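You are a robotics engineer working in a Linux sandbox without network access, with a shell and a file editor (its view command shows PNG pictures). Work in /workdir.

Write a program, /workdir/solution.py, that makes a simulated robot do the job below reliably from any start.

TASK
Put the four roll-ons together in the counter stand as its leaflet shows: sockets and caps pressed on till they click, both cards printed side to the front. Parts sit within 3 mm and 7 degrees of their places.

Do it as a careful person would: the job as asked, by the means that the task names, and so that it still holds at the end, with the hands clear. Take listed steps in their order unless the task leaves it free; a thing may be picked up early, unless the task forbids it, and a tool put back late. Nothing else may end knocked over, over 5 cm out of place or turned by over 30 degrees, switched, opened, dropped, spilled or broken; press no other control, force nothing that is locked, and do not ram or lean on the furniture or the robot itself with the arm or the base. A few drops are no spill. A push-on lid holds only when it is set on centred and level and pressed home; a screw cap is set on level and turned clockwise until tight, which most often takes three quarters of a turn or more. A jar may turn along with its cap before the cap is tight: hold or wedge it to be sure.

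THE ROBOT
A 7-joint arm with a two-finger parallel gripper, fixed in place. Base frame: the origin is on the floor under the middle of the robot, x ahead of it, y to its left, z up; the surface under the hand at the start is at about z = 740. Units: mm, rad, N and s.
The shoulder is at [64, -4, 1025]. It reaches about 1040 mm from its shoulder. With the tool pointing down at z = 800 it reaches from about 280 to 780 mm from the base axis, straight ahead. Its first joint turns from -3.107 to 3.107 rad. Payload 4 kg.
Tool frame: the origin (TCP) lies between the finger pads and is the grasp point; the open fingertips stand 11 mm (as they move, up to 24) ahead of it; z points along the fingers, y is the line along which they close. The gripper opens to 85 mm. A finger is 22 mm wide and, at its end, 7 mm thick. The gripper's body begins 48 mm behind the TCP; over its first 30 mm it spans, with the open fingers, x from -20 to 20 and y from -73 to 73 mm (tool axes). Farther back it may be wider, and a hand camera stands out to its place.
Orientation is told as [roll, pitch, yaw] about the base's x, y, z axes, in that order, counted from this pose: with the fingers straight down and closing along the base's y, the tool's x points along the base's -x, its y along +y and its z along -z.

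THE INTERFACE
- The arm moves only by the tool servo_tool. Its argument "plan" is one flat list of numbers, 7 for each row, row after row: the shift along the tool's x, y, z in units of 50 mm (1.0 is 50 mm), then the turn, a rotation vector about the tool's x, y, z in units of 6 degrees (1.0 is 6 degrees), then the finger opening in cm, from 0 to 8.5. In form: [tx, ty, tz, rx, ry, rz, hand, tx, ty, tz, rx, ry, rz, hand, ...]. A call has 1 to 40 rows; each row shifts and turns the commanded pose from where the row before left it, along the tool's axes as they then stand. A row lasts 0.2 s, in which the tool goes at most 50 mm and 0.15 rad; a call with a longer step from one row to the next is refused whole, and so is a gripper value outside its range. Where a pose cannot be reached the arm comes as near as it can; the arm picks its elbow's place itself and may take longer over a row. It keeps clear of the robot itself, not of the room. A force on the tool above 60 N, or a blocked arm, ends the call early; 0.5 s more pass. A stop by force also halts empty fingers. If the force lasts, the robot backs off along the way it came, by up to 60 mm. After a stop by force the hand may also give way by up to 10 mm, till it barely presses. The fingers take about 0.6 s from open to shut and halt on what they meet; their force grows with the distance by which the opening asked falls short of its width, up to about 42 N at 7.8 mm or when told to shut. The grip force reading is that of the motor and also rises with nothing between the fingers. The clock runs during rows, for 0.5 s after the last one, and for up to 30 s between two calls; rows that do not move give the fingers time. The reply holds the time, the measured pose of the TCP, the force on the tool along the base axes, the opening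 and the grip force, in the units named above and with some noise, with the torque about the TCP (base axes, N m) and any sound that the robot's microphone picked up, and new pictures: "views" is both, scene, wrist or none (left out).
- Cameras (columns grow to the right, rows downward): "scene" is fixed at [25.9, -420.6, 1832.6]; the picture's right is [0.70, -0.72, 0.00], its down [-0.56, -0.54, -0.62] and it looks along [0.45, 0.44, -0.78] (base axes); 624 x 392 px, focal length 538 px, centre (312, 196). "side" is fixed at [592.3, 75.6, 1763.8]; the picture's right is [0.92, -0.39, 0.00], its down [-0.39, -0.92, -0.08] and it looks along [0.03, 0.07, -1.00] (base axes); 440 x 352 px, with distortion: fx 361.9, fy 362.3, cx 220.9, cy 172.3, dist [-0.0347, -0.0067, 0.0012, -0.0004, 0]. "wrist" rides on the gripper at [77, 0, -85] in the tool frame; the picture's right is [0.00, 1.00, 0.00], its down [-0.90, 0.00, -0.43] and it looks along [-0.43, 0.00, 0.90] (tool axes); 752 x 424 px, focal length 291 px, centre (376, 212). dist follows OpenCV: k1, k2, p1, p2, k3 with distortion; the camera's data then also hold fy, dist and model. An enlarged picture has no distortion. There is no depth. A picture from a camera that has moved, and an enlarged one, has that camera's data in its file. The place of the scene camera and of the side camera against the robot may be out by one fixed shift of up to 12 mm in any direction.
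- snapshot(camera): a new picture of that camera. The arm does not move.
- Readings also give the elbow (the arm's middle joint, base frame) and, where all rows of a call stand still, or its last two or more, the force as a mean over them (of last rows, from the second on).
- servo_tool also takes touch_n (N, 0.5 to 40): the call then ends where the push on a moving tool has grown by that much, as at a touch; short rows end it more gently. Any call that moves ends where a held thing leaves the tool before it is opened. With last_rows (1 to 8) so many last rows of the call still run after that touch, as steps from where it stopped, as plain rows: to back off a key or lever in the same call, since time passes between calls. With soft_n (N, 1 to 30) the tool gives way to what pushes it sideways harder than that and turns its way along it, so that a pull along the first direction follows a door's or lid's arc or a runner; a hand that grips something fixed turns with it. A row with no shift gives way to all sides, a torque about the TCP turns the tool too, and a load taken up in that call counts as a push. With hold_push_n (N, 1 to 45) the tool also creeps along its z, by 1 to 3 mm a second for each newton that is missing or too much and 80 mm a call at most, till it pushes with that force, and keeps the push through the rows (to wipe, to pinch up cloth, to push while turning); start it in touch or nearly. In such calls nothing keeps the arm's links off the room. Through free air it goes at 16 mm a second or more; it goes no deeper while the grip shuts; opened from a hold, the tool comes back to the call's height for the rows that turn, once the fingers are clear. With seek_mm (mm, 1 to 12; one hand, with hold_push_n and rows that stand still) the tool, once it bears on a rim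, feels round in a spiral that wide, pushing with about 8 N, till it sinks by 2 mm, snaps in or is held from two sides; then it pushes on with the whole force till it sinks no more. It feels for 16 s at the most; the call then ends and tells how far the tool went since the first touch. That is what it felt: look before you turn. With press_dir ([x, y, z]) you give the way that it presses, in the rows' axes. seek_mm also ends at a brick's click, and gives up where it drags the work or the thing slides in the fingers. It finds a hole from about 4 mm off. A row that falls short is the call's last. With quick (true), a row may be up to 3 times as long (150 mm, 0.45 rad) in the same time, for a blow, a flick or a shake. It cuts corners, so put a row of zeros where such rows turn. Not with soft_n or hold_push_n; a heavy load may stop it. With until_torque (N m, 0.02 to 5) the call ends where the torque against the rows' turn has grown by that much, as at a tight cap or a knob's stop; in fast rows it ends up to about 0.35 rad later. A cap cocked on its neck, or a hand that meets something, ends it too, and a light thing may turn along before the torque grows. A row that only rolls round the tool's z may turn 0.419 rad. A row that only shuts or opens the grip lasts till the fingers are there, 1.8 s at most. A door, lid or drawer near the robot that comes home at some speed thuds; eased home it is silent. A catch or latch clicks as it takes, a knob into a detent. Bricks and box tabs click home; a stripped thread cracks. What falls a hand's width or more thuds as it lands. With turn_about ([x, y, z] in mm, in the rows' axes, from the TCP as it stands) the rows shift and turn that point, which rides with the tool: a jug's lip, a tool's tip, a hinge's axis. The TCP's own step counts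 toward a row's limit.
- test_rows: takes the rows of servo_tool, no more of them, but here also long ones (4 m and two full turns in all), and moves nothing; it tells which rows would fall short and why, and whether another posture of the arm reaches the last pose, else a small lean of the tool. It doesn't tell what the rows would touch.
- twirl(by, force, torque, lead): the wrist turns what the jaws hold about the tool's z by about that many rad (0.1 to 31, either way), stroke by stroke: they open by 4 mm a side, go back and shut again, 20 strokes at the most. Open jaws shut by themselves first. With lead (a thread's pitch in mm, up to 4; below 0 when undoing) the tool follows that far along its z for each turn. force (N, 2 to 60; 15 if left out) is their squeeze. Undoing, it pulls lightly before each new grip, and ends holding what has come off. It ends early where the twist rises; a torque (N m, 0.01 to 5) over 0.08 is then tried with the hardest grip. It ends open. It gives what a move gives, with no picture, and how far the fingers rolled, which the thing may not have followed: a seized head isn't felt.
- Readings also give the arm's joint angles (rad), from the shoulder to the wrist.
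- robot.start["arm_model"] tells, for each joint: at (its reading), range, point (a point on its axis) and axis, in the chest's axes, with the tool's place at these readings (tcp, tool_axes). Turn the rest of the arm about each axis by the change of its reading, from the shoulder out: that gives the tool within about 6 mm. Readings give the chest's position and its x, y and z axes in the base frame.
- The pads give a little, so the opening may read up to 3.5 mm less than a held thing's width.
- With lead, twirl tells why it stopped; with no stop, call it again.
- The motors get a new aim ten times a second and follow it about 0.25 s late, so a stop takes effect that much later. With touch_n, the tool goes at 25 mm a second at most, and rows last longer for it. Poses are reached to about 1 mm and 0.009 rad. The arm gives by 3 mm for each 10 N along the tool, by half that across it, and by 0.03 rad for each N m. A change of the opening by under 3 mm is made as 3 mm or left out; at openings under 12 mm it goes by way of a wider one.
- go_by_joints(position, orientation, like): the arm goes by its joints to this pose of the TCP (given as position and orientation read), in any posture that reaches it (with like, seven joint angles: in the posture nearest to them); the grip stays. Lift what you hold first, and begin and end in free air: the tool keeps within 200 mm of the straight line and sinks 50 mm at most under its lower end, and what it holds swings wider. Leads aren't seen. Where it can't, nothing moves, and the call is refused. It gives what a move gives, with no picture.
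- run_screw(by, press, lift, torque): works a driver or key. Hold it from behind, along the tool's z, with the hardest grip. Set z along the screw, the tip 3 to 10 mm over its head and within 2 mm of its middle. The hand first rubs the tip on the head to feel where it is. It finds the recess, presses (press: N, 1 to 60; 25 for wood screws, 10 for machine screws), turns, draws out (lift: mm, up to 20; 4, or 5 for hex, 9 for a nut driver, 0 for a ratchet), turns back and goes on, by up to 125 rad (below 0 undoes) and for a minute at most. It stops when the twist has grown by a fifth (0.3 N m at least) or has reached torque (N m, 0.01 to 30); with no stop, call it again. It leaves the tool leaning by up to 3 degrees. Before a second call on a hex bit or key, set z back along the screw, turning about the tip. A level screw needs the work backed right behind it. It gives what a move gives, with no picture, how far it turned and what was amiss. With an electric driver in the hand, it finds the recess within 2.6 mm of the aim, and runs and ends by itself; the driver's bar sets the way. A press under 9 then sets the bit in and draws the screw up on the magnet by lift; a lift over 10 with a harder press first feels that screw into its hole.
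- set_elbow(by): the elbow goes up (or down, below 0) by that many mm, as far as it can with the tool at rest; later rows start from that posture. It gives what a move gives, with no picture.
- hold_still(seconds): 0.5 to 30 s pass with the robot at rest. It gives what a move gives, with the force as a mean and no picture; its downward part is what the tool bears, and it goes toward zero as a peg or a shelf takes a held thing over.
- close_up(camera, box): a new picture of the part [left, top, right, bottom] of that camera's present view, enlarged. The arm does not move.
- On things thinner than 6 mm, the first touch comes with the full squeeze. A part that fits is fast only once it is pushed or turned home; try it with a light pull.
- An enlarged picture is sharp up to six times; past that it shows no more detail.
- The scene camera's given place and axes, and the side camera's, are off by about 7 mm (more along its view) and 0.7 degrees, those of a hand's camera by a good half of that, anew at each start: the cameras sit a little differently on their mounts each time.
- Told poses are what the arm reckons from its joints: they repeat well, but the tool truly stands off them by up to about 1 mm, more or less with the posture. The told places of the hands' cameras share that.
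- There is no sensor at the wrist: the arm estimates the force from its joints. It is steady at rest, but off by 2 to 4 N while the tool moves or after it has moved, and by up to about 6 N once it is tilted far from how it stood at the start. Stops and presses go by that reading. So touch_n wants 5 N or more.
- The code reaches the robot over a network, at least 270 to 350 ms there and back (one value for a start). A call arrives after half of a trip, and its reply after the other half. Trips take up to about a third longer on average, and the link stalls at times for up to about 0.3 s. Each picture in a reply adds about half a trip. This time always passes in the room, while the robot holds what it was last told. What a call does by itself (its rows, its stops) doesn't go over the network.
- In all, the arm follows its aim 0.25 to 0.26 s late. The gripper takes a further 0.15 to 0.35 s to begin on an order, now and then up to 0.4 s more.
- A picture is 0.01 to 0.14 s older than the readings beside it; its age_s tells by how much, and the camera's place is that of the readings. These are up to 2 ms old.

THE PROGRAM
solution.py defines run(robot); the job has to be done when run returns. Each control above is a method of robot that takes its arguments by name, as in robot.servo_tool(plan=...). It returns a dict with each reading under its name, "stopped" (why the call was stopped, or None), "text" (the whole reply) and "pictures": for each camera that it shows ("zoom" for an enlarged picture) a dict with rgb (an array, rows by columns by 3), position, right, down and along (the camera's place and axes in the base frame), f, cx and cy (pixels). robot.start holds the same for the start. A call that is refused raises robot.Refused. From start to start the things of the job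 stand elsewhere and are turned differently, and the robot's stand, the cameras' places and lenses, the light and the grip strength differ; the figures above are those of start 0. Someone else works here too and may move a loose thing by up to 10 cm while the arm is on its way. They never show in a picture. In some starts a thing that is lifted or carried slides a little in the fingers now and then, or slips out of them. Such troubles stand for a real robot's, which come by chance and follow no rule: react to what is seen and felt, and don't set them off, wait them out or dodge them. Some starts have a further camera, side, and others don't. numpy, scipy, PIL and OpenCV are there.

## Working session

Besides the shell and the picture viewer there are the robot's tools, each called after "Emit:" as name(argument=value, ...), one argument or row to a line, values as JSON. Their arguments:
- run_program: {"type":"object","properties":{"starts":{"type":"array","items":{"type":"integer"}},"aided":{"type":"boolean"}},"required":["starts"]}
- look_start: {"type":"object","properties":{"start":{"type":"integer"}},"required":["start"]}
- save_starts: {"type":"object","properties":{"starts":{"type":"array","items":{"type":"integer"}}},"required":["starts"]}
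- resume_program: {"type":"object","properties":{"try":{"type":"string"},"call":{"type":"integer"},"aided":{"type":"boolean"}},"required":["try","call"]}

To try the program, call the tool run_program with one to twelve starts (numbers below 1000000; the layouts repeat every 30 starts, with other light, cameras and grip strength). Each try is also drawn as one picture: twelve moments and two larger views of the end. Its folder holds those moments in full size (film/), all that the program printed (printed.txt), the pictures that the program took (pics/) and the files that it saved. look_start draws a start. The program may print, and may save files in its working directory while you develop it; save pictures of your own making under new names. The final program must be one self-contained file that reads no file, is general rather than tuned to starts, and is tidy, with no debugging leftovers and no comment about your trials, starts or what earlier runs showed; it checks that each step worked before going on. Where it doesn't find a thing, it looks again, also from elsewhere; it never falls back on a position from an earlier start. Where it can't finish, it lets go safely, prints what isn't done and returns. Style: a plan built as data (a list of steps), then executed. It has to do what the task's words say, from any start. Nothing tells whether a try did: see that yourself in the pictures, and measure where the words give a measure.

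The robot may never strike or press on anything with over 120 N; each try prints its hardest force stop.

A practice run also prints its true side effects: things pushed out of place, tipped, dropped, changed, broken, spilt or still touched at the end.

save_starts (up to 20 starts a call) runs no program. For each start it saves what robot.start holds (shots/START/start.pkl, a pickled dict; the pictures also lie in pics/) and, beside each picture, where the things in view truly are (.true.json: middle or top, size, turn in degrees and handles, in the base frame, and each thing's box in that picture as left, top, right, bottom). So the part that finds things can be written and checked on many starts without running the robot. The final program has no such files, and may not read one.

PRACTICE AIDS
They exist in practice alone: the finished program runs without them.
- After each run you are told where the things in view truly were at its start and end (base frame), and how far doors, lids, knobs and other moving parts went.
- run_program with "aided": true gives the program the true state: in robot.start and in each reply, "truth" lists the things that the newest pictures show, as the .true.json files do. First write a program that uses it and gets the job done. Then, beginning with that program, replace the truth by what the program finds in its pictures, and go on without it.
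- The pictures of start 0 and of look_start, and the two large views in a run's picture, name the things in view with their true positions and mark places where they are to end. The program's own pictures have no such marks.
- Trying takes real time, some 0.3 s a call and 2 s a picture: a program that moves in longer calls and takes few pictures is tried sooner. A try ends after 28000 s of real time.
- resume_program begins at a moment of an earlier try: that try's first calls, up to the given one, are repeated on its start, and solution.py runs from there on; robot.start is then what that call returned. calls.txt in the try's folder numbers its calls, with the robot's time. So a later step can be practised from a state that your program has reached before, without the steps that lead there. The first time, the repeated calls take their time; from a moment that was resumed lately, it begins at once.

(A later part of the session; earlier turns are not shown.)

```bash
cd /workdir/dev; cat src/10_geometry.py src/20_shapes.py
```

```text
import copy
import itertools
from collections import namedtuple
from contextlib import suppress
from functools import cached_property, lru_cache, partial

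import cv2
import numpy as np
from scipy import ndimage
from scipy.spatial.transform import Rotation


# ---------------------------------------------------------------- frames (4 x 4, mm and rad)

X, Y, Z = np.eye(3)


def frame(position=(0, 0, 0), turn=(0, 0, 0)):
    """The frame at a position, turned by a rotation vector or matrix."""
    T = np.eye(4)
    turn = np.asarray(turn, float)
    T[:3, :3] = turn if turn.ndim == 2 else cv2.Rodrigues(turn)[0]
    T[:3, 3] = position
    return T


def inverse(T):
    return np.linalg.inv(T)


def apply(T, points):
    return np.asarray(points, float) @ T[:3, :3].T + T[:3, 3]


def shifted(T, by):
    return frame(by) @ T


def raised(T, by):
    return shifted(T, by * Z)


def turn_of(T):
    return Rotation.from_matrix(T[:3, :3]).as_rotvec()


def heading(T):
    return np.arctan2(T[1, 0], T[0, 0])


def tilt_of(T):
    return np.arccos(np.clip(T[2, 2], -1, 1))


def wrap(angle):
    return (angle + np.pi) % (2 * np.pi) - np.pi


def length(v):
    return np.sqrt(np.sum(np.square(v), axis=-1))


def unit(v):
    return v / np.maximum(length(v), 1e-9)[..., None]


def direction(angle):
    return np.stack([np.cos(angle), np.sin(angle), np.zeros_like(angle)], axis=-1)


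def degrees(last, step):
    return np.radians(np.arange(-last, last + 1, step))


def along(position, axis):
    """The frame at a position that has this z axis and a level y axis."""
    return frame(position, np.arctan2(axis[1], axis[0]) * Z) @ frame(turn=np.arccos(np.clip(axis[2], -1, 1)) * Y)


# ---------------------------------------------------------------- solids and their edges
# An edge sample is a row: point, tangent, the way across the edge, and the hue that falls
# off in that way (all zeros where any change of colour will do).

PLAIN = np.zeros(3)
GREEN = np.array([-1.0, 1.0, 0.0])
RED = np.array([1.0, -1.0, 0.0])
WHITE = np.array([-0.5, 0.0, 0.7])
YELLOW = np.array([0.25, 0.25, -0.5])
BRIGHT = np.array([0.2, 0.2, 0.2])


def samples(points, tangent, across, hue):
    return np.hstack([np.broadcast_to(a, points.shape) for a in (points, tangent, across, hue)])


def segment(a, b, across, hue=PLAIN, step=4.0):
    a, b = np.asarray(a, float), np.asarray(b, float)
    n = max(2, int(length(b - a) / step))
    points = a + (b - a) * ((np.arange(n) + 0.5) / n)[:, None]
    return samples(points, unit(b - a), across, hue)


def ring(centre, radius, hue=PLAIN, across=None, step=2.0):
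    out = direction(np.linspace(0, 2 * np.pi, max(12, int(2 * np.pi * radius / step)), False))
    return samples(np.asarray(centre) + radius * out, np.cross(Z, out),
                   out if across is None else across, hue)


def carried(edges, T):
    turned = (edges[:, :9].reshape(-1, 3, 3) @ T[:3, :3].T).reshape(-1, 9)
    return np.hstack([turned[:, :3] + T[:3, 3], turned[:, 3:], edges[:, 9:]])


def clip_rays(start, way, low, high):
    """The stretch of start + t * way, 0 < t < 1, that lies between the bounds."""
    way = np.where(np.abs(way) < 1e-9, 1e-9, way)
    a, b = (low - start) / way, (high - start) / way
    return np.maximum(np.minimum(a, b).max(1), 0), np.minimum(np.maximum(a, b).min(1), 1)


class Box:
    def __init__(self, xs, ys, zs):
        self.low, self.high = np.sort(np.array([xs, ys, zs], float), axis=1).T

    def distance(self, points):
        q = np.maximum(self.low - points, points - self.high)
        return length(np.maximum(q, 0)) + np.minimum(q.max(-1), 0)

    def hides(self, points, eye, margin):
        enter, leave = clip_rays(points, eye - points, self.low - margin, self.high + margin)
        return enter < leave

    def surface(self, step):
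        axes = [np.linspace(a, b, 1 + int(np.ceil((b - a) / step)))
                for a, b in zip(self.low, self.high)]
        grid = np.stack(np.meshgrid(*axes), -1).reshape(-1, 3)
        return grid[self.distance(grid) > -1e-6]

    def edges(self, eye, hue, creases=False, step=4.0):
        """The outline as seen from the eye, and with creases the edges inside it."""
        found, bounds = [], {-1: self.low, 1: self.high}
        for (i, j), si, sj in itertools.product(((0, 1), (1, 2), (2, 0)), (-1, 1), (-1, 1)):
            facing = sum(int(s * (eye[k] - bounds[s][k]) > 0) for k, s in ((i, si), (j, sj)))
            if facing == 1 or (facing == 2 and creases):
                ends, across = np.array([self.low, self.high]), np.zeros(3)
                ends[:, i], ends[:, j], across[i], across[j] = bounds[si][i], bounds[sj][j], si, sj
                found.append(segment(*ends, across, hue if facing == 1 else PLAIN, step))
        return np.vstack(found)


class Round:
    """A convex solid turned about z from a profile of (radius, height), foot first."""

    def __init__(self, profile, at=(0, 0, 0)):
        self.profile, self.at = np.array(profile, float), np.array(at, float)
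        self.radius, self.low, self.high = self.profile[:, 0].max(), profile[0][1], profile[-1][1]

    def distance(self, points):
        p = points - self.at
        q = np.stack([length(p[..., :2]) - self.radius,
                      np.maximum(self.low - p[..., 2], p[..., 2] - self.high)], -1)
        return length(np.maximum(q, 0)) + np.minimum(q.max(-1), 0)

    def hides(self, points, eye, margin):
        start, way = points - self.at, eye - points
        enter, leave = clip_rays(start[:, 2:], way[:, 2:], self.low - margin, self.high + margin)
        t = -np.sum(start[:, :2] * way[:, :2], 1) / np.maximum(np.sum(way[:, :2] ** 2, 1), 1e-9)
        nearest = start + np.clip(t, enter, leave)[:, None] * way
        return (enter < leave) & (length(nearest[:, :2]) < self.radius + margin)

    def surface(self, step):
        return np.vstack([ring(self.at + z * Z, self.radius, step=step)[:, :3] for z in
                          np.linspace(self.low, self.high, 2 + int((self.high - self.low) / step))])

    def edges(self, eye, hue, ends=(True, True), step=2.0):
        """The outline as seen from the eye; ends tells whether foot and top count."""
        eye, found = eye - self.at, []
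        rise = unit(np.diff(self.profile, axis=0))
        normals = np.vstack([[0, -1], rise[:, ::-1] * [1, -1], [0, 1]])
        for k, (r, z) in enumerate(self.profile):
            if (k == 0 and not ends[0]) or (k == len(rise) and not ends[1]):
                continue
            rim = ring(z * Z, r, hue, step=step)
            below, above = (n[0] * rim[:, 6:9] + n[1] * Z for n in normals[k:k + 2])
            rim[:, 6:9] = below + above
            sight = eye - rim[:, :3]
            found.append(rim[np.sum(below * sight, 1) * np.sum(above * sight, 1) < 0])
        for (r0, z0), (r1, z1), (nr, nz) in zip(self.profile, self.profile[1:], normals[1:]):
            cosine = (nr * r0 + nz * (z0 - eye[2])) / max(nr * length(eye[:2]), 1e-9)
            if abs(cosine) < 1:
                for out in direction(np.arctan2(eye[1], eye[0]) + np.arccos(cosine) * np.array([-1, 1])):
                    found.append(segment(r0 * out + z0 * Z, r1 * out + z1 * Z, nr * out + nz * Z, hue, step))
        found = np.vstack(found + [np.zeros((0, 12))])
        found[:, :3] += self.at
        return found


def near_side(rim, eye):
    """The samples of a ring round the z axis that lie on the wall facing the eye."""
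    return rim[np.sum(unit(rim[:, :3] * [1, 1, 0]) * unit(eye - rim[:, :3]), 1) > 0.2]
# ---------------------------------------------------------------- the parts

class Shape:
    """A part's form in its own frame: the origin under its middle, z up.

    It is searched for by its paint, which fills its outline (half length, half width) at a level;
    its coat is the paint round its middle.
    """
    solids = screens = ()
    turned = flat = False
    coat = 'white'

    @cached_property
    def surface(self):
        return np.vstack([solid.surface(10) for solid in self.solids])


class Stand(Shape):
    """x runs along the row of wells and y to the back."""
    name, paint, level, outline, count = 'stand', 'wood', 16, (128, 56), 1
    deck, height = 16.0, 32.0
    screens = (Box((-127.2, 127.2), (-55.5, 55.5), (3, deck)), Box((-128, 128), (34, 56), (deck, 32)),
               Box((-45, 45), (-56, -36), (deck, 26)))
    pegs = tuple(Round([(4, 16), (4, 25), (2, 28)], (x, 0, 0)) for x in (-114, 114))
    solids = screens + pegs

    def edges(self, eye):
        found = [self.screens[0].edges(eye, RED)] + [p.edges(eye, PLAIN, (False, False)) for p in self.pegs]
        for block, half in zip(self.screens[1:], (90.5, 30.75)):
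            top, y = block.high[2], (block.low[1] + block.high[1]) / 2
            edges = block.edges(eye, PLAIN, True)
            found.append(edges[edges[:, 2] > top - 0.01])
            found += [segment((s * half, y - 1.5, top - 1.2), (s * half, y + 1.5, top - 1.2), s * X, -BRIGHT, 0.5)
                      for s in (-1, 1)]
        return np.vstack(found)


class Deck(Stand):
    """The stand's bare outline against the table, which no other edge can be taken for."""

    def edges(self, eye):
        return np.vstack([block.edges(eye, RED) for block in self.screens])


class Plate(Shape):
    name, paint, level, outline, count = 'plate', 'green', 10, (126, 27), 1
    wells, height, coat = (-81, -27, 27, 81), 16.0, paint
    solids = screens = (Box((-125.6, 125.6), (-26.7, 26.7), (2, height)),)

    def edges(self, eye):
        holes = [(x, 19.15) for x in self.wells] + [(-114, 4.3), (114, 4.3)]
        return np.vstack([self.solids[0].edges(eye, GREEN)] + [ring((x, 0, self.height), r, -GREEN) for x, r in holes])


class Bottle(Shape):
    name, paint, level, outline, count = 'bottle', 'dark', 56, (15, 15), 4
    turned, height, radius = True, 64.0, 18.6
    foot, label = Round([(17.4, 0), (radius, 2), (radius, 18.8)]), Round([(radius, 18.8), (radius, 46.8)])
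    shoulder, neck = Round([(15, 53), (15, 57)]), Round([(15, 57), (15, 63.6)])
    solids = (Round([(radius, 0), (radius, 52)]), Round([(15, 52), (15, height)]))

    def edges(self, eye):
        found = [near_side(ring(z * Z, self.radius, hue, way * Z, 1.5), eye)
                 for z, hue, way in ((18.8, GREEN, -1), (22.8, BRIGHT, -1), (42.8, BRIGHT, 1), (46.8, GREEN, 1))]
        found += [self.label.edges(eye, PLAIN, (False, False)), self.neck.edges(eye, -BRIGHT, (False, True))]
        if eye[2] > self.height:
            found.append(ring(63.9 * Z, 13.5, -BRIGHT))
        if eye[2] < self.height + 0.7 * length(eye[:2]):
            found += [self.foot.edges(eye, PLAIN, (True, False)), self.shoulder.edges(eye, PLAIN, (False, False), 1)]
        return np.vstack(found)


class Socket(Shape):
    name, paint, level, outline, count = 'socket', 'white', 13, (14, 14), 4
    turned, height, radius = True, 20.0, 15.35
    cup, plug = Round([(13.6, 5.6), (radius, 8), (radius, 18.2), (14.42, height)]), Round([(12.2, 0), (12.6, 8)])
    solids = (cup, Round([(13, 0), (13, 6)]))

    def edges(self, eye):
        rim = ring(self.height * Z, 14.42, BRIGHT, step=1.5)
        if eye[2] > self.height:
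            return np.vstack([self.cup.edges(eye, WHITE, (False, False), 1.5), rim, ring(self.height * Z, 13.32, -BRIGHT, step=1.5)])
        return np.vstack([self.cup.edges(eye, PLAIN, (False, True), 1.5), ring(0 * Z, 12.2, step=1.5),
                          near_side(ring(8 * Z, self.radius, step=1.5), eye)])


class Ball(Shape):
    name, paint, level, outline, count = 'ball', 'white', 14, (12, 12), 4
    turned, height, radius = True, 25.0, 12.5
    solids = (Round([(radius, 0), (radius, height)]),)

    def edges(self, eye):
        middle = self.radius * Z
        away, w = length(eye - middle), unit(eye - middle)
        u = unit(np.cross(w, X + 0.1 * Y))
        outline = ring(self.radius ** 2 / away * Z, self.radius * np.sqrt(1 - (self.radius / away) ** 2), WHITE, step=1.0)
        return carried(outline, frame(middle, np.array([u, np.cross(w, u), w]).T))


class Cap(Shape):
    name, paint, level, outline, count = 'cap', 'orange', 20, (18, 18), 4
    turned, height, radius, coat = True, 39.5, 18.2, paint
    solids = (Round([(radius, 0.6), (radius, 35.3), (17.33, height)]),)

    def edges(self, eye):
        top, mouth = near_side(ring(self.height * Z, 17.33, step=1.5), eye), ring(0.6 * Z, 16.3, -BRIGHT, step=1.5)
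        return np.vstack([self.solids[0].edges(eye, RED, step=1.5), top if eye[2] > 0 else mouth])


class Card(Shape):
    """Upright, x along its foot and the print facing -y."""
    count, flat = 1, True

    def __init__(self, name, paint, hue, half, height):
        self.name, self.paint, self.hue, self.half, self.height = name, paint, hue, half, height
        self.level, self.outline = 19 + height / 2, (half, 3)
        self.solids = (Box((-half, half), (-1.4, 1.4), (0, height)),)

    def edges(self, eye):
        """The outline; the short edges across the card count more, as they alone place it when seen edge on."""
        edges = self.solids[0].edges(eye, self.hue, True, self.half / 30)
        return np.repeat(edges, np.where(edges[:, 4] != 0, 3, edges[:, 9:].any(1)), axis=0)


class Racked(Shape):
    """A card whose foot is hidden in the card rack."""
    screens = (Box((-300, 300), (-10, 10), (-8, 23)),)

    def __init__(self, card):
        self.edges = card.edges


class Pads(Shape):
    """The pads of the open fingers, in the tool's frame."""
    lines = (((11, 49.3, -23), (11, 49.3, 4), Y, PLAIN), ((11, 44.2, -23), (11, 44.2, 4), Y, -BRIGHT),
             ((-11, 42.7, -23), (-11, 42.7, 2), -Y, -BRIGHT), ((-4, 42.7, 11), (4, 42.7, 11), -Y, -BRIGHT),
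             ((9, 45, 10.35), (9, 49, 10.35), Z, PLAIN), ((11, 45, -26.5), (11, 49, -26.5), Z, -BRIGHT))

    def edges(self, eye):
        return np.vstack([segment(a * flip, b * flip, across * flip, hue, 0.8)
                          for flip in np.array([(1, 1, 1), (1, -1, 1)]) for a, b, across, hue in self.lines])


STAND, PLATE, BOTTLE, SOCKET, BALL, CAP = Stand(), Plate(), Bottle(), Socket(), Ball(), Cap()
HEADER, TICKET = Card('header card', 'green', GREEN, 90, 125), Card('ticket', 'yellow', YELLOW, 30, 40)


# ---------------------------------------------------------------- the hand

def knuckle(opening):
    """Where a finger's link meets the finger, as the tool's y and z."""
    return np.array([opening / 2 + 7.5, np.sqrt(57.5 ** 2 - (opening / 2 - 5.7) ** 2) - 77.5])


def fingertip(opening):
    return knuckle(opening)[1] + 44.5


def finger_solids(opening):
    """The fingers and their links as (solid, pose) pairs in the tool's frame."""
    gap, joint, tip = opening / 2, knuckle(opening), fingertip(opening)
    swing = 0.8 * (1 - opening / 85)
    crank = np.array([30.6, -83.5]) + 31.7 * direction(swing - 0.12)[:2]
    heel = joint + (18, -6.5)
    found = []
    for side in (np.eye(4), frame(turn=np.pi * Z)):
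        for solid in (Box((-11, 11), (gap, gap + 7.5), (tip - 38, tip)),
                      Box((-8, 8), (gap + 7.5, gap + 14), (tip - 38, tip - 10))):
            found.append((solid, side))
        for a, b, half in (((13.2, -77.5), joint, 19), (joint, heel, 14), (heel, crank, 14), ((30.6, -83.5), crank, 14)):
            way = np.subtract(b, a)
            found.append((Box((-half, half), (-4, length(way) + 4), (-6.5, 6.5)),
                          side @ frame((0, *a), np.arctan2(way[1], way[0]) * X)))
    return found + [(Box((-15, 15), (-26, 26), (-102, -52)), np.eye(4))]


# The gripper's body, the wrist, the camera with its stalk, and the housings on both sides.
HAND_BODY = np.vstack([solid.surface(13) for solid in (
    Round([(39, -255), (39, -102)]), Round([(66, -350), (66, -255)]), Box((62, 101), (-18, 18), (-119, -80)),
    Box((36, 62), (-8, 8), (-128, -100)), Box((34, 79), (-47, 47), (-167, -136)), Box((-55, -30), (-19, 19), (-124, -82)))])


@lru_cache(None)
def hand_points(opening):
    """Points all over the hand, in the tool's frame."""
    return np.vstack([apply(pose, solid.surface(13)) for solid, pose in finger_solids(opening)] + [HAND_BODY])
```

```bash
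cd /workdir/dev; cat src/30_vision.py src/40_calibrate.py
```

```text
# ---------------------------------------------------------------- pictures

CAMERA_IN_TOOL = frame((76.9, 0, -84.1), np.array([[0, 1, 0], [-0.9027, 0, -0.4303], [-0.4303, 0, 0.9027]]).T)


class Camera:
    """What is learnt about a camera: how it truly sits, and how the table looks to it."""

    def __init__(self):
        self.mount = np.eye(4)
        self.table_colour = np.array([180.0, 150.0, 105.0])


def table_colour(rgb):
    """The commonest light tan in a picture."""
    pixels = rgb[::3, ::3].reshape(-1, 3).astype(float)
    pixels = pixels[pixels.min(1) > 40]
    tints = np.log(pixels[:, [0, 2]] / pixels[:, 1:2])
    tint = np.array([0.19, -0.35])
    for width in (0.2, 0.12, 0.08, 0.05, 0.05):
        near = length((tints - tint) * [1.5, 1]) < width
        tint = np.median(tints[near], axis=0) if near.any() else tint
    return np.median(pixels[near], axis=0)


def sort_colours(colours):
    """A mask for each paint that occurs on the table."""
    light = colours.mean(2) + 0.02
    red = (colours[..., 0] - colours[..., 1]) / light
    blue = (colours[..., 2] - colours[..., :2].mean(2)) / light
    table = (np.abs(red) < 0.1) & (np.abs(blue) < 0.14) & (light > 0.3)
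    light = light / (np.median(light[table]) if table.mean() > 0.05 else 1)
    warm = (red > 0.17) & (red > -0.4 * blue)
    orange = warm & (light > 0.35) & (light + red - blue > 1.45)
    return {'table': table,
            'white': (blue > 0.17) & (np.abs(red + 0.1) < 0.1) & (light > 0.6),
            'orange': orange,
            'wood': warm & (light > 0.15) & ~orange,
            'green': (red < -0.3) & (blue < 0.5) & (light > 0.15),
            'yellow': (blue < -0.5) & (red > -0.15) & ~warm & (light > 0.35),
            'dark': (light < 0.36) & (red > -0.25)}


class View:
    """One picture, with colours scaled so that the table is grey."""

    def __init__(self, picture, camera, opening=None):
        axes = np.array([picture['right'], picture['down'], picture['along']]).T
        self.told = frame(picture['position'], Rotation.from_matrix(axes).as_matrix())
        self.camera, self.rgb, self.f = camera, picture['rgb'], picture['f']
        self.centre = np.array([picture['cx'], picture['cy']]) - 0.5
        self.size = np.array(self.rgb.shape[1::-1])
        self.tool = self.told @ inverse(CAMERA_IN_TOOL)
        self.hand = [] if opening is None else [(s, self.tool @ T) for s, T in finger_solids(opening)]

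    @property
    def pose(self):
        return self.told @ self.camera.mount

    @cached_property
    def colours(self):
        return cv2.GaussianBlur((self.rgb / self.camera.table_colour).astype(np.float32), (0, 0), 0.6)

    @cached_property
    def free(self):
        """1 where the fingers do not block the view."""
        mask = np.ones(self.rgb.shape[:2], np.float32)
        for solid, pose in self.hand:
            corners = self.project(apply(pose, solid.surface(100)))
            cv2.fillConvexPoly(mask, cv2.convexHull(np.clip(corners, -1e4, 1e4).astype(np.int32)), 0)
        return cv2.erode(mask, np.ones((9, 9)))

    @cached_property
    def paints(self):
        return {name: mask * self.free for name, mask in sort_colours(self.colours).items()}

    def without(self, solids):
        """The same picture with these (solid, pose) pairs blanked out like the fingers."""
        other = copy.copy(self)
        other.hand = self.hand + solids
        for derived in ('free', 'paints'):
            vars(other).pop(derived, None)
        return other

    def pixels(self, local):
        return self.centre + self.f * local[..., :2] / np.maximum(local[..., 2:], 1e-3)

    def project(self, points):
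        return self.pixels(apply(inverse(self.pose), points))

    def shows(self, pixels, border=0):
        return np.all((pixels >= border) & (pixels <= self.size - 1 - border), axis=-1)

    def rays(self, pixels):
        flat = (pixels - self.centre) / self.f
        return np.concatenate([flat, np.ones(flat.shape[:-1] + (1,))], -1) @ self.pose[:3, :3].T

    def on_level(self, pixels, z):
        rays, eye = self.rays(pixels), self.pose[:3, 3]
        return eye + rays * ((z - eye[2]) / np.minimum(rays[..., 2], -1e-3))[..., None]


def read(image, pixels, outside=0):
    at = np.clip(pixels, -1e4, 1e4).astype(np.float32)
    return cv2.remap(image, at[..., 0], at[..., 1], cv2.INTER_LINEAR, borderValue=outside)


def hidden(points, eye, solids, margin):
    """Which points lie behind one of the (solid, pose) pairs."""
    out = np.zeros(len(points), bool)
    for solid, pose in solids:
        back = inverse(pose)
        out |= solid.hides(apply(back, points), apply(back, eye), margin)
    return out


# ---------------------------------------------------------------- fitting shapes to edges

Sighting = namedtuple('Sighting', 'view camera shape pose blockers')
Match = namedtuple('Match', 'points normals targets scale weight')


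def match_edges(sighting, reach):
    """Looks across each visible model edge, up to reach mm, for its edge in the picture."""
    view, camera, shape, pose, blockers = sighting
    eye = apply(inverse(pose), camera[:3, 3])
    edges = shape.edges(eye)
    lifted = edges[:, :3] + 4 * unit(eye - edges[:, :3])
    seen = ~hidden(lifted, eye, [(s, np.eye(4)) for s in shape.screens], -0.3)
    seen &= ~hidden(apply(pose, lifted), camera[:3, 3], blockers, 0.6)
    local = inverse(camera) @ pose
    seen &= view.shows(view.pixels(apply(local, edges[:, :3])), 4)
    points, tangent, across, hue = np.split(edges[seen], 4, axis=1)
    if not len(points):
        return Match(points, np.zeros((0, 2)), np.zeros((0, 2)), np.zeros(0), np.zeros(0))
    at, ahead, beside = (view.pixels(apply(local, points + 0.2 * d)) for d in (0, tangent, across))
    along = unit(ahead - at)
    normals = along[:, ::-1] * [1, -1]
    normals *= np.where(np.sum(normals * (beside - at), 1) < 0, -1, 1)[:, None]
    scale = view.f / apply(local, points)[:, 2]
    span = max(reach * np.median(scale), 2.0)
    step = max(0.5, span / 16)
    offsets = step * np.arange(-int(span / step) - 4, int(span / step) + 5)
    lines = at[:, None] + offsets[:, None] * normals[:, None]
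    colours = view.colours
    profile = sum(read(colours, lines + k * along[:, None]) for k in (-1.5, 0, 1.5)) / 3
    fall = -4 * ndimage.gaussian_filter1d(profile, 1.3, axis=1, order=1)
    strength = np.where(hue.any(1)[:, None], np.sum(fall * hue[:, None], 2), 0.4 * length(fall))
    strength /= np.sqrt(np.maximum(profile.mean((1, 2)), 0.2))[:, None]
    left, mid, right = strength[:, 2:-4], strength[:, 3:-3], strength[:, 4:-2]
    peak = (mid >= left) & (mid > right) & (mid > 0.025) & view.shows(lines[:, 3:-3], 2)
    best = np.argmax(peak * np.sqrt(np.abs(mid)) / (1 + (offsets[3:-3] / span) ** 2), axis=1)
    left, mid, right, peak = (a[np.arange(len(best)), best] for a in (left, mid, right, peak))
    offset = offsets[3:-3][best] + step * 0.5 * (right - left) / np.maximum(2 * mid - left - right, 1e-6)
    return Match(points, normals, at + (peak * offset)[:, None] * normals, scale, peak * np.clip(mid / 0.1, 0, 1))


def misses(sighting, match):
    """How far, in mm, the model's edges are from those found in the picture."""
    at = sighting.view.pixels(apply(inverse(sighting.camera) @ sighting.pose, match.points))
    return np.sum((at - match.targets) * match.normals, 1) / match.scale


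def align(sightings, spread, reaches, start=0):
    """Finds the numbers x, each about as large as its spread, with which sightings(x) fit.

    Returns x and, for each sighting, how many edge samples fit and how many were in view.
    """
    spread = np.asarray(spread, float)
    x, free = start + np.zeros(len(spread)), np.flatnonzero(spread)
    for reach in reaches:
        matches = [match_edges(s, reach) for s in sightings(x)]
        weight = np.concatenate([m.weight for m in matches])
        noise = np.maximum(reach / 4, 0.3 / np.concatenate([m.scale for m in matches]))

        def errors(x):
            return np.concatenate([misses(s, m) for s, m in zip(sightings(x), matches)]) / noise

        now = errors(x)
        slope = np.array([errors(x + 0.01 * spread * (np.arange(len(x)) == k)) - now for k in free]).T / 0.01
        move = np.zeros(len(free))
        for _ in range(8):
            trust = 0.25 * weight / (1 + (now + slope @ move) ** 2)
            move = -np.linalg.solve((slope.T * trust) @ slope + np.eye(len(free)),
                                    (slope.T * trust) @ now + x[free] / spread[free])
        x[free] += move * spread[free]
    counts = [(np.sum((m.weight > 0) & (np.abs(misses(s, m)) < np.maximum(reach / 2, 0.8 / m.scale))), len(m.weight))
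              for s, m in zip(sightings(x), matches)]
    return x, np.array(counts)


Fit = namedtuple('Fit', 'pose share seen')
SLIDE_AND_TURN = (10, 10, 0, 0, 0, 0.2)


def fit(shape, pose, views, spread, reaches=(5, 3, 1.5, 0.8), blockers=(), about=None):
    """Moves a shape until its edges fit the views, along and about its own axes or the given ones."""
    about = pose if about is None else about
    rest = inverse(about) @ pose

    def sightings(x):
        moved = about @ frame(x[:3], x[3:]) @ rest
        return [Sighting(v, v.pose, shape, moved, v.hand + list(blockers)) for v in views]

    x, counts = align(sightings, spread, reaches)
    good, seen = counts.sum(0)
    return Fit(sightings(x)[0].pose, good / max(seen, 1), seen)


def best_of(fits):
    return max(fits, key=lambda f: f.share)
def calibrate(camera, place, views):
    """Finds how the hand camera sits, from the finger pads and the stand seen from all round.

    Returns the fit of the stand, whose place is given roughly and either way round.
    """
    def sightings(x, shape=None, stand=None):
        mount = camera.mount @ frame(x[:3], x[3:6])
        found = [Sighting(v, v.told @ mount, Pads(), v.tool, []) for v in views[:3]]
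        return found + [Sighting(v, v.told @ frame(sway) @ mount, shape, stand @ frame(x[6:9], x[9] * Z), v.hand)
                        for v, sway in zip(views, x[10:].reshape(-1, 3))]

    x, _ = align(sightings, [4] * 3 + [0.004] * 3, (8, 5, 3, 2, 1, 0.5))
    camera.mount = camera.mount @ frame(x[:3], x[3:6])
    spread, results = [2] * 3 + [0.01] * 3 + [8, 8, 2, 0.1] + [0.4] * 3 * len(views), []
    for stand in (place, place @ frame(turn=np.pi * Z)):
        x, _ = align(lambda x: sightings(x, Deck(), stand), spread, (16, 12, 8, 5, 3))
        x, counts = align(lambda x: sightings(x, STAND, stand), spread, (3, 2, 1.5, 1, 0.6), x)
        good, seen = counts[3:].sum(0)
        results.append((Fit(stand @ frame(x[6:9], x[9] * Z), good / max(seen, 1), seen), frame(x[:3], x[3:6])))
        note('calibrate', round(good / seen, 2), seen)
    found, correction = max(results, key=lambda r: r[0].share)
    camera.mount = camera.mount @ correction
    return found
```

```bash
cd /workdir/dev; cat src/50_detect.py
```

```text
# ---------------------------------------------------------------- finding things on the table

CELL, RACK_HEIGHT, UNSEEN = 4.0, 31.0, 320.0
GRID = np.stack(np.meshgrid(np.arange(120, 1120, CELL), np.arange(-720, 720, CELL), [0.0], indexing='ij'), -1)[:, :, 0]


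def evidence(views, paint, z, excuse):
    """For each cell of the grid at height z, the share of the views in which it has the paint.

    A view in which something else is in the way is excused by that much.
    """
    painted = seen = 0
    for view in views:
        pixels = view.project(GRID + z * Z)
        found, bare, free = (read(mask, pixels) for mask in (view.paints[paint], view.paints['table'], view.free))
        painted, seen = painted + found, seen + excuse * (found + bare) + (1 - excuse) * free
    return painted / np.maximum(seen, 1.3)


@lru_cache(None)
def stencil(outline, turned, angle):
    """Weights that reward paint within an outline and penalise paint just outside it."""
    size = int((length(np.array(outline)) + 24) / CELL)
    offsets = CELL * np.moveaxis(np.mgrid[-size:size + 1, -size:size + 1, :1], 0, -1)[:, :, 0]
    local = np.abs(apply(frame(turn=-angle * Z), offsets))[..., :2]
    outside = length(local) - outline[0] if turned else (local - outline).max(-1)
    inner, outer = outside < 0, (outside > 8) & (outside < 20)
    return (inner / inner.sum() - outer / outer.sum()).astype(np.float32)


def candidates(shape, views, level, wanted=1.0, height=None, excuse=0.6):
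    """The likeliest places of a shape by its paint, as (score, pose); wanted weighs the cells."""
    paint = evidence(views, shape.paint, level + (height or shape.level), excuse * shape.turned)
    angles = [0.0] if shape.turned else np.radians(np.arange(0, 180, 4))
    scores = np.array([cv2.filter2D(paint, -1, stencil(shape.outline, shape.turned, a)) for a in angles])
    best, found = wanted * scores.max(0), []
    while best.max() > 0.2 and len(found) < 7 * shape.count - 2:
        cell = np.unravel_index(best.argmax(), best.shape)
        found.append((best[cell], frame(GRID[cell] + level * Z, angles[scores[:, cell[0], cell[1]].argmax()] * Z)))
        best[length(GRID - GRID[cell]) < max(24, shape.outline[0] / 2)] = 0
    return found


class Thing:
    def __init__(self, shape, pose):
        self.shape, self.pose = shape, pose

    @property
    def solids(self):
        return [(solid, self.pose) for solid in self.shape.solids]

    @property
    def middle(self):
        return apply(self.pose, self.shape.height / 2 * Z)

    @property
    def size(self):
        return length(np.array([*self.shape.outline, self.shape.height / 2]))

    @property
    def upright(self):
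        return not self.shape.turned or tilt_of(self.pose) < 0.3

    def distance(self, points):
        local = apply(inverse(self.pose), points)
        return np.min([solid.distance(local) for solid in self.shape.solids], axis=0)


def showing(shape, place, views):
    """The views in which nothing stands in front of a round part at this place."""
    points = apply(place, ring(shape.level * Z, 0.6 * shape.outline[0])[:, :3])
    return [v for v in views if read(v.paints[shape.paint] + v.paints['table'], v.project(points)[None]).mean() > 0.4]


def identify(shape, place, views, blockers):
    """The best fit of a shape that stands upright near a place that its paint suggests."""
    if shape.flat:
        starts = [fit(Racked(shape), place @ frame((x, 0, 8)), views, (20, 20, 0, 0.03, 0, 0.3),
                      shape.half / np.array([3, 4.5, 7, 11])).pose for x in (0, -shape.half / 3, shape.half / 3)]
        return best_of(fit(Racked(shape), s, views, (5, 5, 0, 0.03, 0, 0.1), (5, 3, 1.5), blockers) for s in starts)
    if shape.turned:
        views = showing(shape, place, views) or views
    spread = (10, 10, 5 * (shape is BALL), 0, 0, 0.2 * (not shape.turned))
    return fit(shape, place, views, spread, (8, 5, 3, 1.5), blockers)


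def painted_middle(spot, paint, views):
    """The middle of the largest body over a spot on the table that has this paint in every view."""
    cells = spot + np.moveaxis(np.mgrid[-36:37:3, -36:37:3, 2:110:3], 0, -1)
    flat = cells.reshape(len(cells), -1, 3)
    painted = sum(read(v.paints[paint], v.project(flat)) for v in views).reshape(cells.shape[:3])
    weight = ndimage.gaussian_filter(painted, 3) * (1 - length((cells - spot)[..., :2]) / 150)
    body = ndimage.label(weight > 0.75 * weight.max())[0]
    return cells[body == body.flat[weight.argmax()]].mean(0)


def holds_ball(socket, views):
    """A ball is bright, where an empty socket is darker within than at its rim."""
    middle, rim = (np.median([read(v.colours, v.project(apply(socket, ring(SOCKET.height * Z, radius)[:, :3]))[None]).mean(2)
                              for v in views]) for radius in (4.5, 13.9))
    note('ball light', round(middle, 2), round(middle ** 2 / rim, 2))
    return middle ** 2 > 0.88 * rim


def merit(found):
    return (found.share - 0.3) * found.seen ** 0.25


def print_side(card, views, blockers):
    """Above 0 where the print is on the side that the card's pose has it, below 0 where it is not."""
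    shape, votes = card.shape, 0
    face = np.stack(np.meshgrid(np.linspace(4 - shape.half, shape.half - 4, 100), 0, np.linspace(25, shape.height - 3, 40)), -1)
    for view in views:
        eye = view.pose[:3, 3]
        facing = -unit(eye - card.middle) @ card.pose[:3, 1]
        points = apply(card.pose, face.reshape(-1, 3) - 1.4 * np.sign(facing) * Y)
        pixels = view.project(points)[None]
        seen = (read(view.free, pixels)[0] > 0.9) & ~hidden(points, eye, blockers, 2)
        if abs(facing) > 0.25 and seen.mean() > 0.25:
            tints = unit(read(view.colours, pixels)[0][seen])
            printed = np.mean(length(tints - np.median(tints, axis=0)) > 0.12)
            note('print', round(facing, 2), round(seen.mean(), 2), round(printed, 3))
            votes += facing * (1 if printed > 0.025 else -1)
    return votes


def crowding(gaps, wish, softness):
    """The cost of the gaps that each pose leaves, where wish mm would be comfortable."""
    return (np.maximum(wish - gaps.min(1), 0) / softness) ** 2


class Bench:
    """What is known of the table: its edges, the parts, and how high anything else may stand."""
    cells, sides = GRID[::2, ::2], np.array([Y, X, -Y])

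    def __init__(self):
        self.level, self.loose, self.built, self.foreign = 740.0, [], {}, None
        self.extents, self.clutter = [], np.full(self.cells.shape[:2], UNSEEN)

    def things(self, *without):
        return [t for t in self.loose + list(self.built.values()) if t not in without]

    def blockers(self, *without):
        return [solid for thing in self.things(*without) for solid in thing.solids]

    def stacked(self, pose):
        """The round parts that stand on one axis with this place."""
        return [t for t in self.things() if t.shape.turned and length((t.pose - pose)[:2, 3]) < 9]

    def on_stand(self, thing):
        return self.built['stand'].distance(thing.middle * [1, 1, 0] + (self.level + 10) * Z) < 15

    def lacks(self, shape):
        return sum(thing.shape is shape for thing in self.things()) < shape.count

    def carve(self, view):
        """Wherever the table shows, nothing stands in the line of sight."""
        patches = ndimage.label(cv2.erode(cv2.medianBlur(view.paints['table'], 3), np.ones((5, 5))))[0]
        areas = np.bincount(patches.ravel(), patches.ravel() > 0)
        table = (areas > max(areas.max() / 5, 4000))[patches].astype(np.float32)
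        for z in np.arange(0, min(UNSEEN, view.pose[2, 3] - self.level - 50), 10):
            free = read(table, view.project(self.cells + (self.level + z) * Z)) > 0.5
            self.clutter[free] = np.minimum(self.clutter[free], z)
        bare = view.on_level(np.argwhere(table)[:, ::-1], self.level)
        self.extents.append((bare[length(bare - view.pose[:3, 3]) < 650] @ self.sides.T).max(0, initial=0))
        self.edges = np.array([np.percentile(e[e > e.max() - 40], 70) for e in np.transpose(self.extents)])
        self.account_for(self.things())

    def account_for(self, things):
        """What stands where these parts are is no clutter."""
        for thing in things:
            berth, height = (50, RACK_HEIGHT) if thing.shape.flat and thing in self.loose else (16, 0)
            near = thing.distance(self.cells + thing.middle[2] * Z) < berth
            self.clutter[near] = np.minimum(self.clutter[near], height)
        vars(self).pop('room', None)

    @property
    def top(self):
        """Which cells of the fine grid are on the table."""
        return (self.from_walls(GRID) > 10) & (GRID[..., 0] > self.cells[self.clutter == 0, 0].min() + 20)

    @property
    def middle(self):
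        return np.array([480, (self.edges[0] - 400) / 2, self.level])

    def from_walls(self, points):
        """The distance from the walls that may rise just behind the table's edges."""
        return (self.edges + 8 - points @ self.sides.T).min(-1)

    @cached_property
    def room(self):
        """The distance to the clutter from each point of a grid over the table; negative within it."""
        heights = np.where(self.clutter < UNSEEN, self.clutter, np.inf)
        solid = np.where(self.from_walls(self.cells) < 25, 0, heights)[..., None] > 2 * CELL * np.arange(60) + CELL
        return 2 * CELL * np.where(solid, 0.5 - ndimage.distance_transform_edt(solid),
                                   ndimage.distance_transform_edt(~solid) - 0.5)

    def from_clutter(self, points):
        cells = np.moveaxis((points - self.cells[0, 0] - self.level * Z) / (2 * CELL), -1, 0)
        return ndimage.map_coordinates(self.room, cells, order=1, mode='nearest')

    def risk(self, poses, points, without=()):
        """For each pose, how badly the points carried by it crowd what is on the table."""
        points = np.array([apply(pose, points) for pose in poses])
        risk = crowding(self.from_clutter(points), 14, 6)
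        firm = [(points[..., 2] - self.level, 7, 2), (self.from_walls(points), 14, 4)]
        for thing in self.things(*without):
            near = length(points - thing.middle) < thing.size + 25
            if near.any():
                firm.append((np.full(near.shape, np.inf), 14, 4))
                firm[-1][0][near] = thing.distance(points[near])
        return risk + sum(crowding(gaps, *ease) + 1000 * (gaps.min(1) < 1) for gaps, *ease in firm)

    def openness(self, target, eye):
        """1 where nothing stands between a spot and the eye, less otherwise."""
        line = np.linspace(target + 45 * unit(eye - target), eye, 30)
        others = [solid for t in self.things() if t.distance(target) > 5 for solid in t.solids]
        blocked = self.from_clutter(line).min() < 0 or hidden(target[None], eye, others, 5)[0]
        return 0.2 if blocked else 1

    def free_spots(self, *without):
        """Places on the table with room round them, near and far and on either side; the roomiest first."""
        found = []
        for x, y in itertools.product((-110, 20, 130, 240), (-280, 0)):
            spots = self.middle + np.mgrid[x:x + 61:15, y:y + 281:20, :1].reshape(3, -1).T
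            around = self.from_clutter(spots[:, None] + ring(10 * Z, 40, step=20)[:, :3]).min(1) + 40
            room = np.min([around, self.from_walls(spots) / 2] + [t.distance(spots) for t in self.things(*without)], axis=0)
            found.append((room.max(), spots[room.argmax()]))
        found.sort(key=lambda f: -f[0])
        return [spot for room, spot in found if room >= min(50, found[0][0])]

    def move_stand(self, pose):
        move = pose @ inverse(self.built['stand'].pose)
        for thing in self.built.values():
            thing.pose = move @ thing.pose

    def follow_stand(self, views):
        """Finds the stand again, with all that is built on it."""
        stand = self.built['stand']
        load = [(solid, inverse(stand.pose) @ t.pose) for t in self.built.values() if t is not stand for solid in t.shape.solids]
        places = [p @ frame(turn=a * Z) for _, p in candidates(STAND, views, self.level) for a in (0, np.pi)]
        starts = [stand.pose] + [fit(Deck(), p, views, SLIDE_AND_TURN, (16, 10, 6, 3)).pose for p in places]
        found = best_of(fit(STAND, s, views, SLIDE_AND_TURN, (3, 1.5, 0.8), [(solid, s @ T) for solid, T in load]) for s in starts)
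        note('follow', round(found.share, 2), found.seen, (inverse(stand.pose) @ found.pose)[:2, 3])
        if found.share > 0.6:
            self.move_stand(found.pose)

    def confirms(self, thing, views):
        found = identify(thing.shape, thing.pose, views, self.blockers(thing, *self.stacked(thing.pose)))
        if found.share < 0.5: note('   unsure', thing.shape.name, thing.middle, round(found.share, 2), found.seen, (found.pose - thing.pose)[:3, 3])
        return found.share > 0.35 and length((found.pose - thing.pose)[:3, 3]) < 6

    def take_stock(self, shapes, views):
        """Looks anew for the loose parts of these shapes, checks that the others are in their places, and maps the clutter."""
        self.loose = [t for t in self.loose if t.shape not in shapes and self.confirms(t, views)]
        self.search(shapes, views)
        self.extents, self.clutter[:] = [], UNSEEN
        for view in views:
            self.carve(view)
        if self.foreign is None:
            self.foreign = cv2.resize(self.clutter, GRID.shape[1::-1]) > RACK_HEIGHT
        note('stock', len(self.loose), self.edges, sorted((t.shape.name[:2], *t.pose[:2, 3].round().astype(int).tolist()) for t in self.loose))

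    def unexplained(self, shape, views):
        """The views without the known parts that could be taken for this shape."""
        alike = [t for t in self.things() if t.shape.turned and t.shape.coat == shape.coat]
        return [view.without([solid for thing in alike for solid in thing.solids]) for view in views]

    def strays(self, shape, views, near):
        """The spots whose paint may be that of a part gone astray near a point, the likeliest first."""
        views = self.unexplained(shape, views)
        wanted = self.top * (1 - 0.5 * self.foreign) / (1 + length((GRID - near)[..., :2]) / 600)
        looks = [(shape, shape.level)] + [(BALL if shape is BOTTLE else shape, z) for z in (12, 24, 40, 60, 85)]
        found = [(score, place[:3, 3] + min(z, 85 if look is not BOTTLE else 32) * Z) for look, z in looks
                 for score, place in candidates(look, views, self.level, wanted, z, 0.2)]
        points = []
        for score, point in sorted(found, key=lambda f: -f[0]):
            if len(points) < 5 and all(length((point - other)[:2]) > 30 for other in points):
                note('   stray', shape.name, round(score, 2), point)
                points.append(point)
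        return points

    def examine(self, shape, point, views):
        """Enters the part of this shape that lies near a point in whatever way; returns a list of what it entered."""
        views, centre = self.unexplained(shape, views), frame(shape.height / 2 * Z)
        if shape.turned:
            middle = painted_middle(point * [1, 1, 0] + self.level * Z, shape.coat, views)
            slants = [np.cos(up) * way + np.sin(up) * Z for up in degrees(50, 50) for way in direction(degrees(180, 30)[1:])]
            standing = [identify(shape, frame(p * [1, 1, 0] + self.level * Z), views, []).pose @ centre for p in (point, middle)]
            starts = standing + [along(point, Z)] + [along(middle, axis) for axis in ([Z] if shape is BALL else [Z, -Z] + slants)]
        else:
            starts = [raised(place, z) for z in (8, 24, 40, 56) for _, place in
                      candidates(shape, views, self.level, length((GRID - point)[..., :2]) < 60, z)]
        spread = np.array([8, 8, 8, 0.3, 0.3, 0.2 * (not shape.turned)]) * ((1, 1, 1, 0, 0, 0) if shape is BALL else 1)
        rough = [fit(shape, start @ inverse(centre), views, spread, (8, 5, 3, 2), about=start) for start in starts]
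        fine = [fit(shape, f.pose, views, 0.4 * spread, (3, 2, 1.2, 0.8), about=f.pose @ centre) for f in sorted(rough, key=merit)[-8:]]
        for f in sorted(fine, key=merit)[::-1][:3]: note('      ', round(f.share, 2), f.seen, round(merit(f), 1), Thing(shape, f.pose).middle, f.pose[:3, 2].round(2).tolist())
        fine = [f for f in fine if f.share > 0.5 and f.seen > 60]
        if not fine:
            return []
        pose = max(fine, key=merit).pose
        if tilt_of(pose) < 0.05:
            pose = frame(pose[:3, 3], heading(pose) * Z)
            pose[2, 3] = max(pose[2, 3], self.level)
        self.loose.append(Thing(shape, along(pose[:3, 3], pose[:3, 2]) if shape.turned else pose))
        self.account_for(self.loose[-1:])
        return self.loose[-1:]

    def search(self, shapes, views):
        """Finds the loose parts of these shapes that stand upright, the large and plain ones first."""
        for paint in ('green', 'yellow', 'dark', 'orange', 'white'):
            found = []
            for shape in [s for s in shapes if s.paint == paint and self.lacks(s)]:
                for score, place in candidates(shape, views, self.level, self.top):
                    best = identify(shape, place, views, self.blockers())
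                    if best.share > 0.45 and best.seen > 40:
                        found.append((score * best.share * min(best.seen, 200) ** 0.5, Thing(shape, best.pose)))
            for score, thing in sorted(found, key=lambda f: -f[0]):
                spot = thing.middle * [1, 1, 0] + (self.level + 12) * Z
                if self.lacks(thing.shape) and all(t.distance(spot) > 5 for t in self.things()):
                    self.loose.append(thing)
                    thing.score = score  # note
                elif all(t.distance(spot) > 5 for t in self.things()): note('   spare', thing.shape.name, spot, round(score, 1))
```

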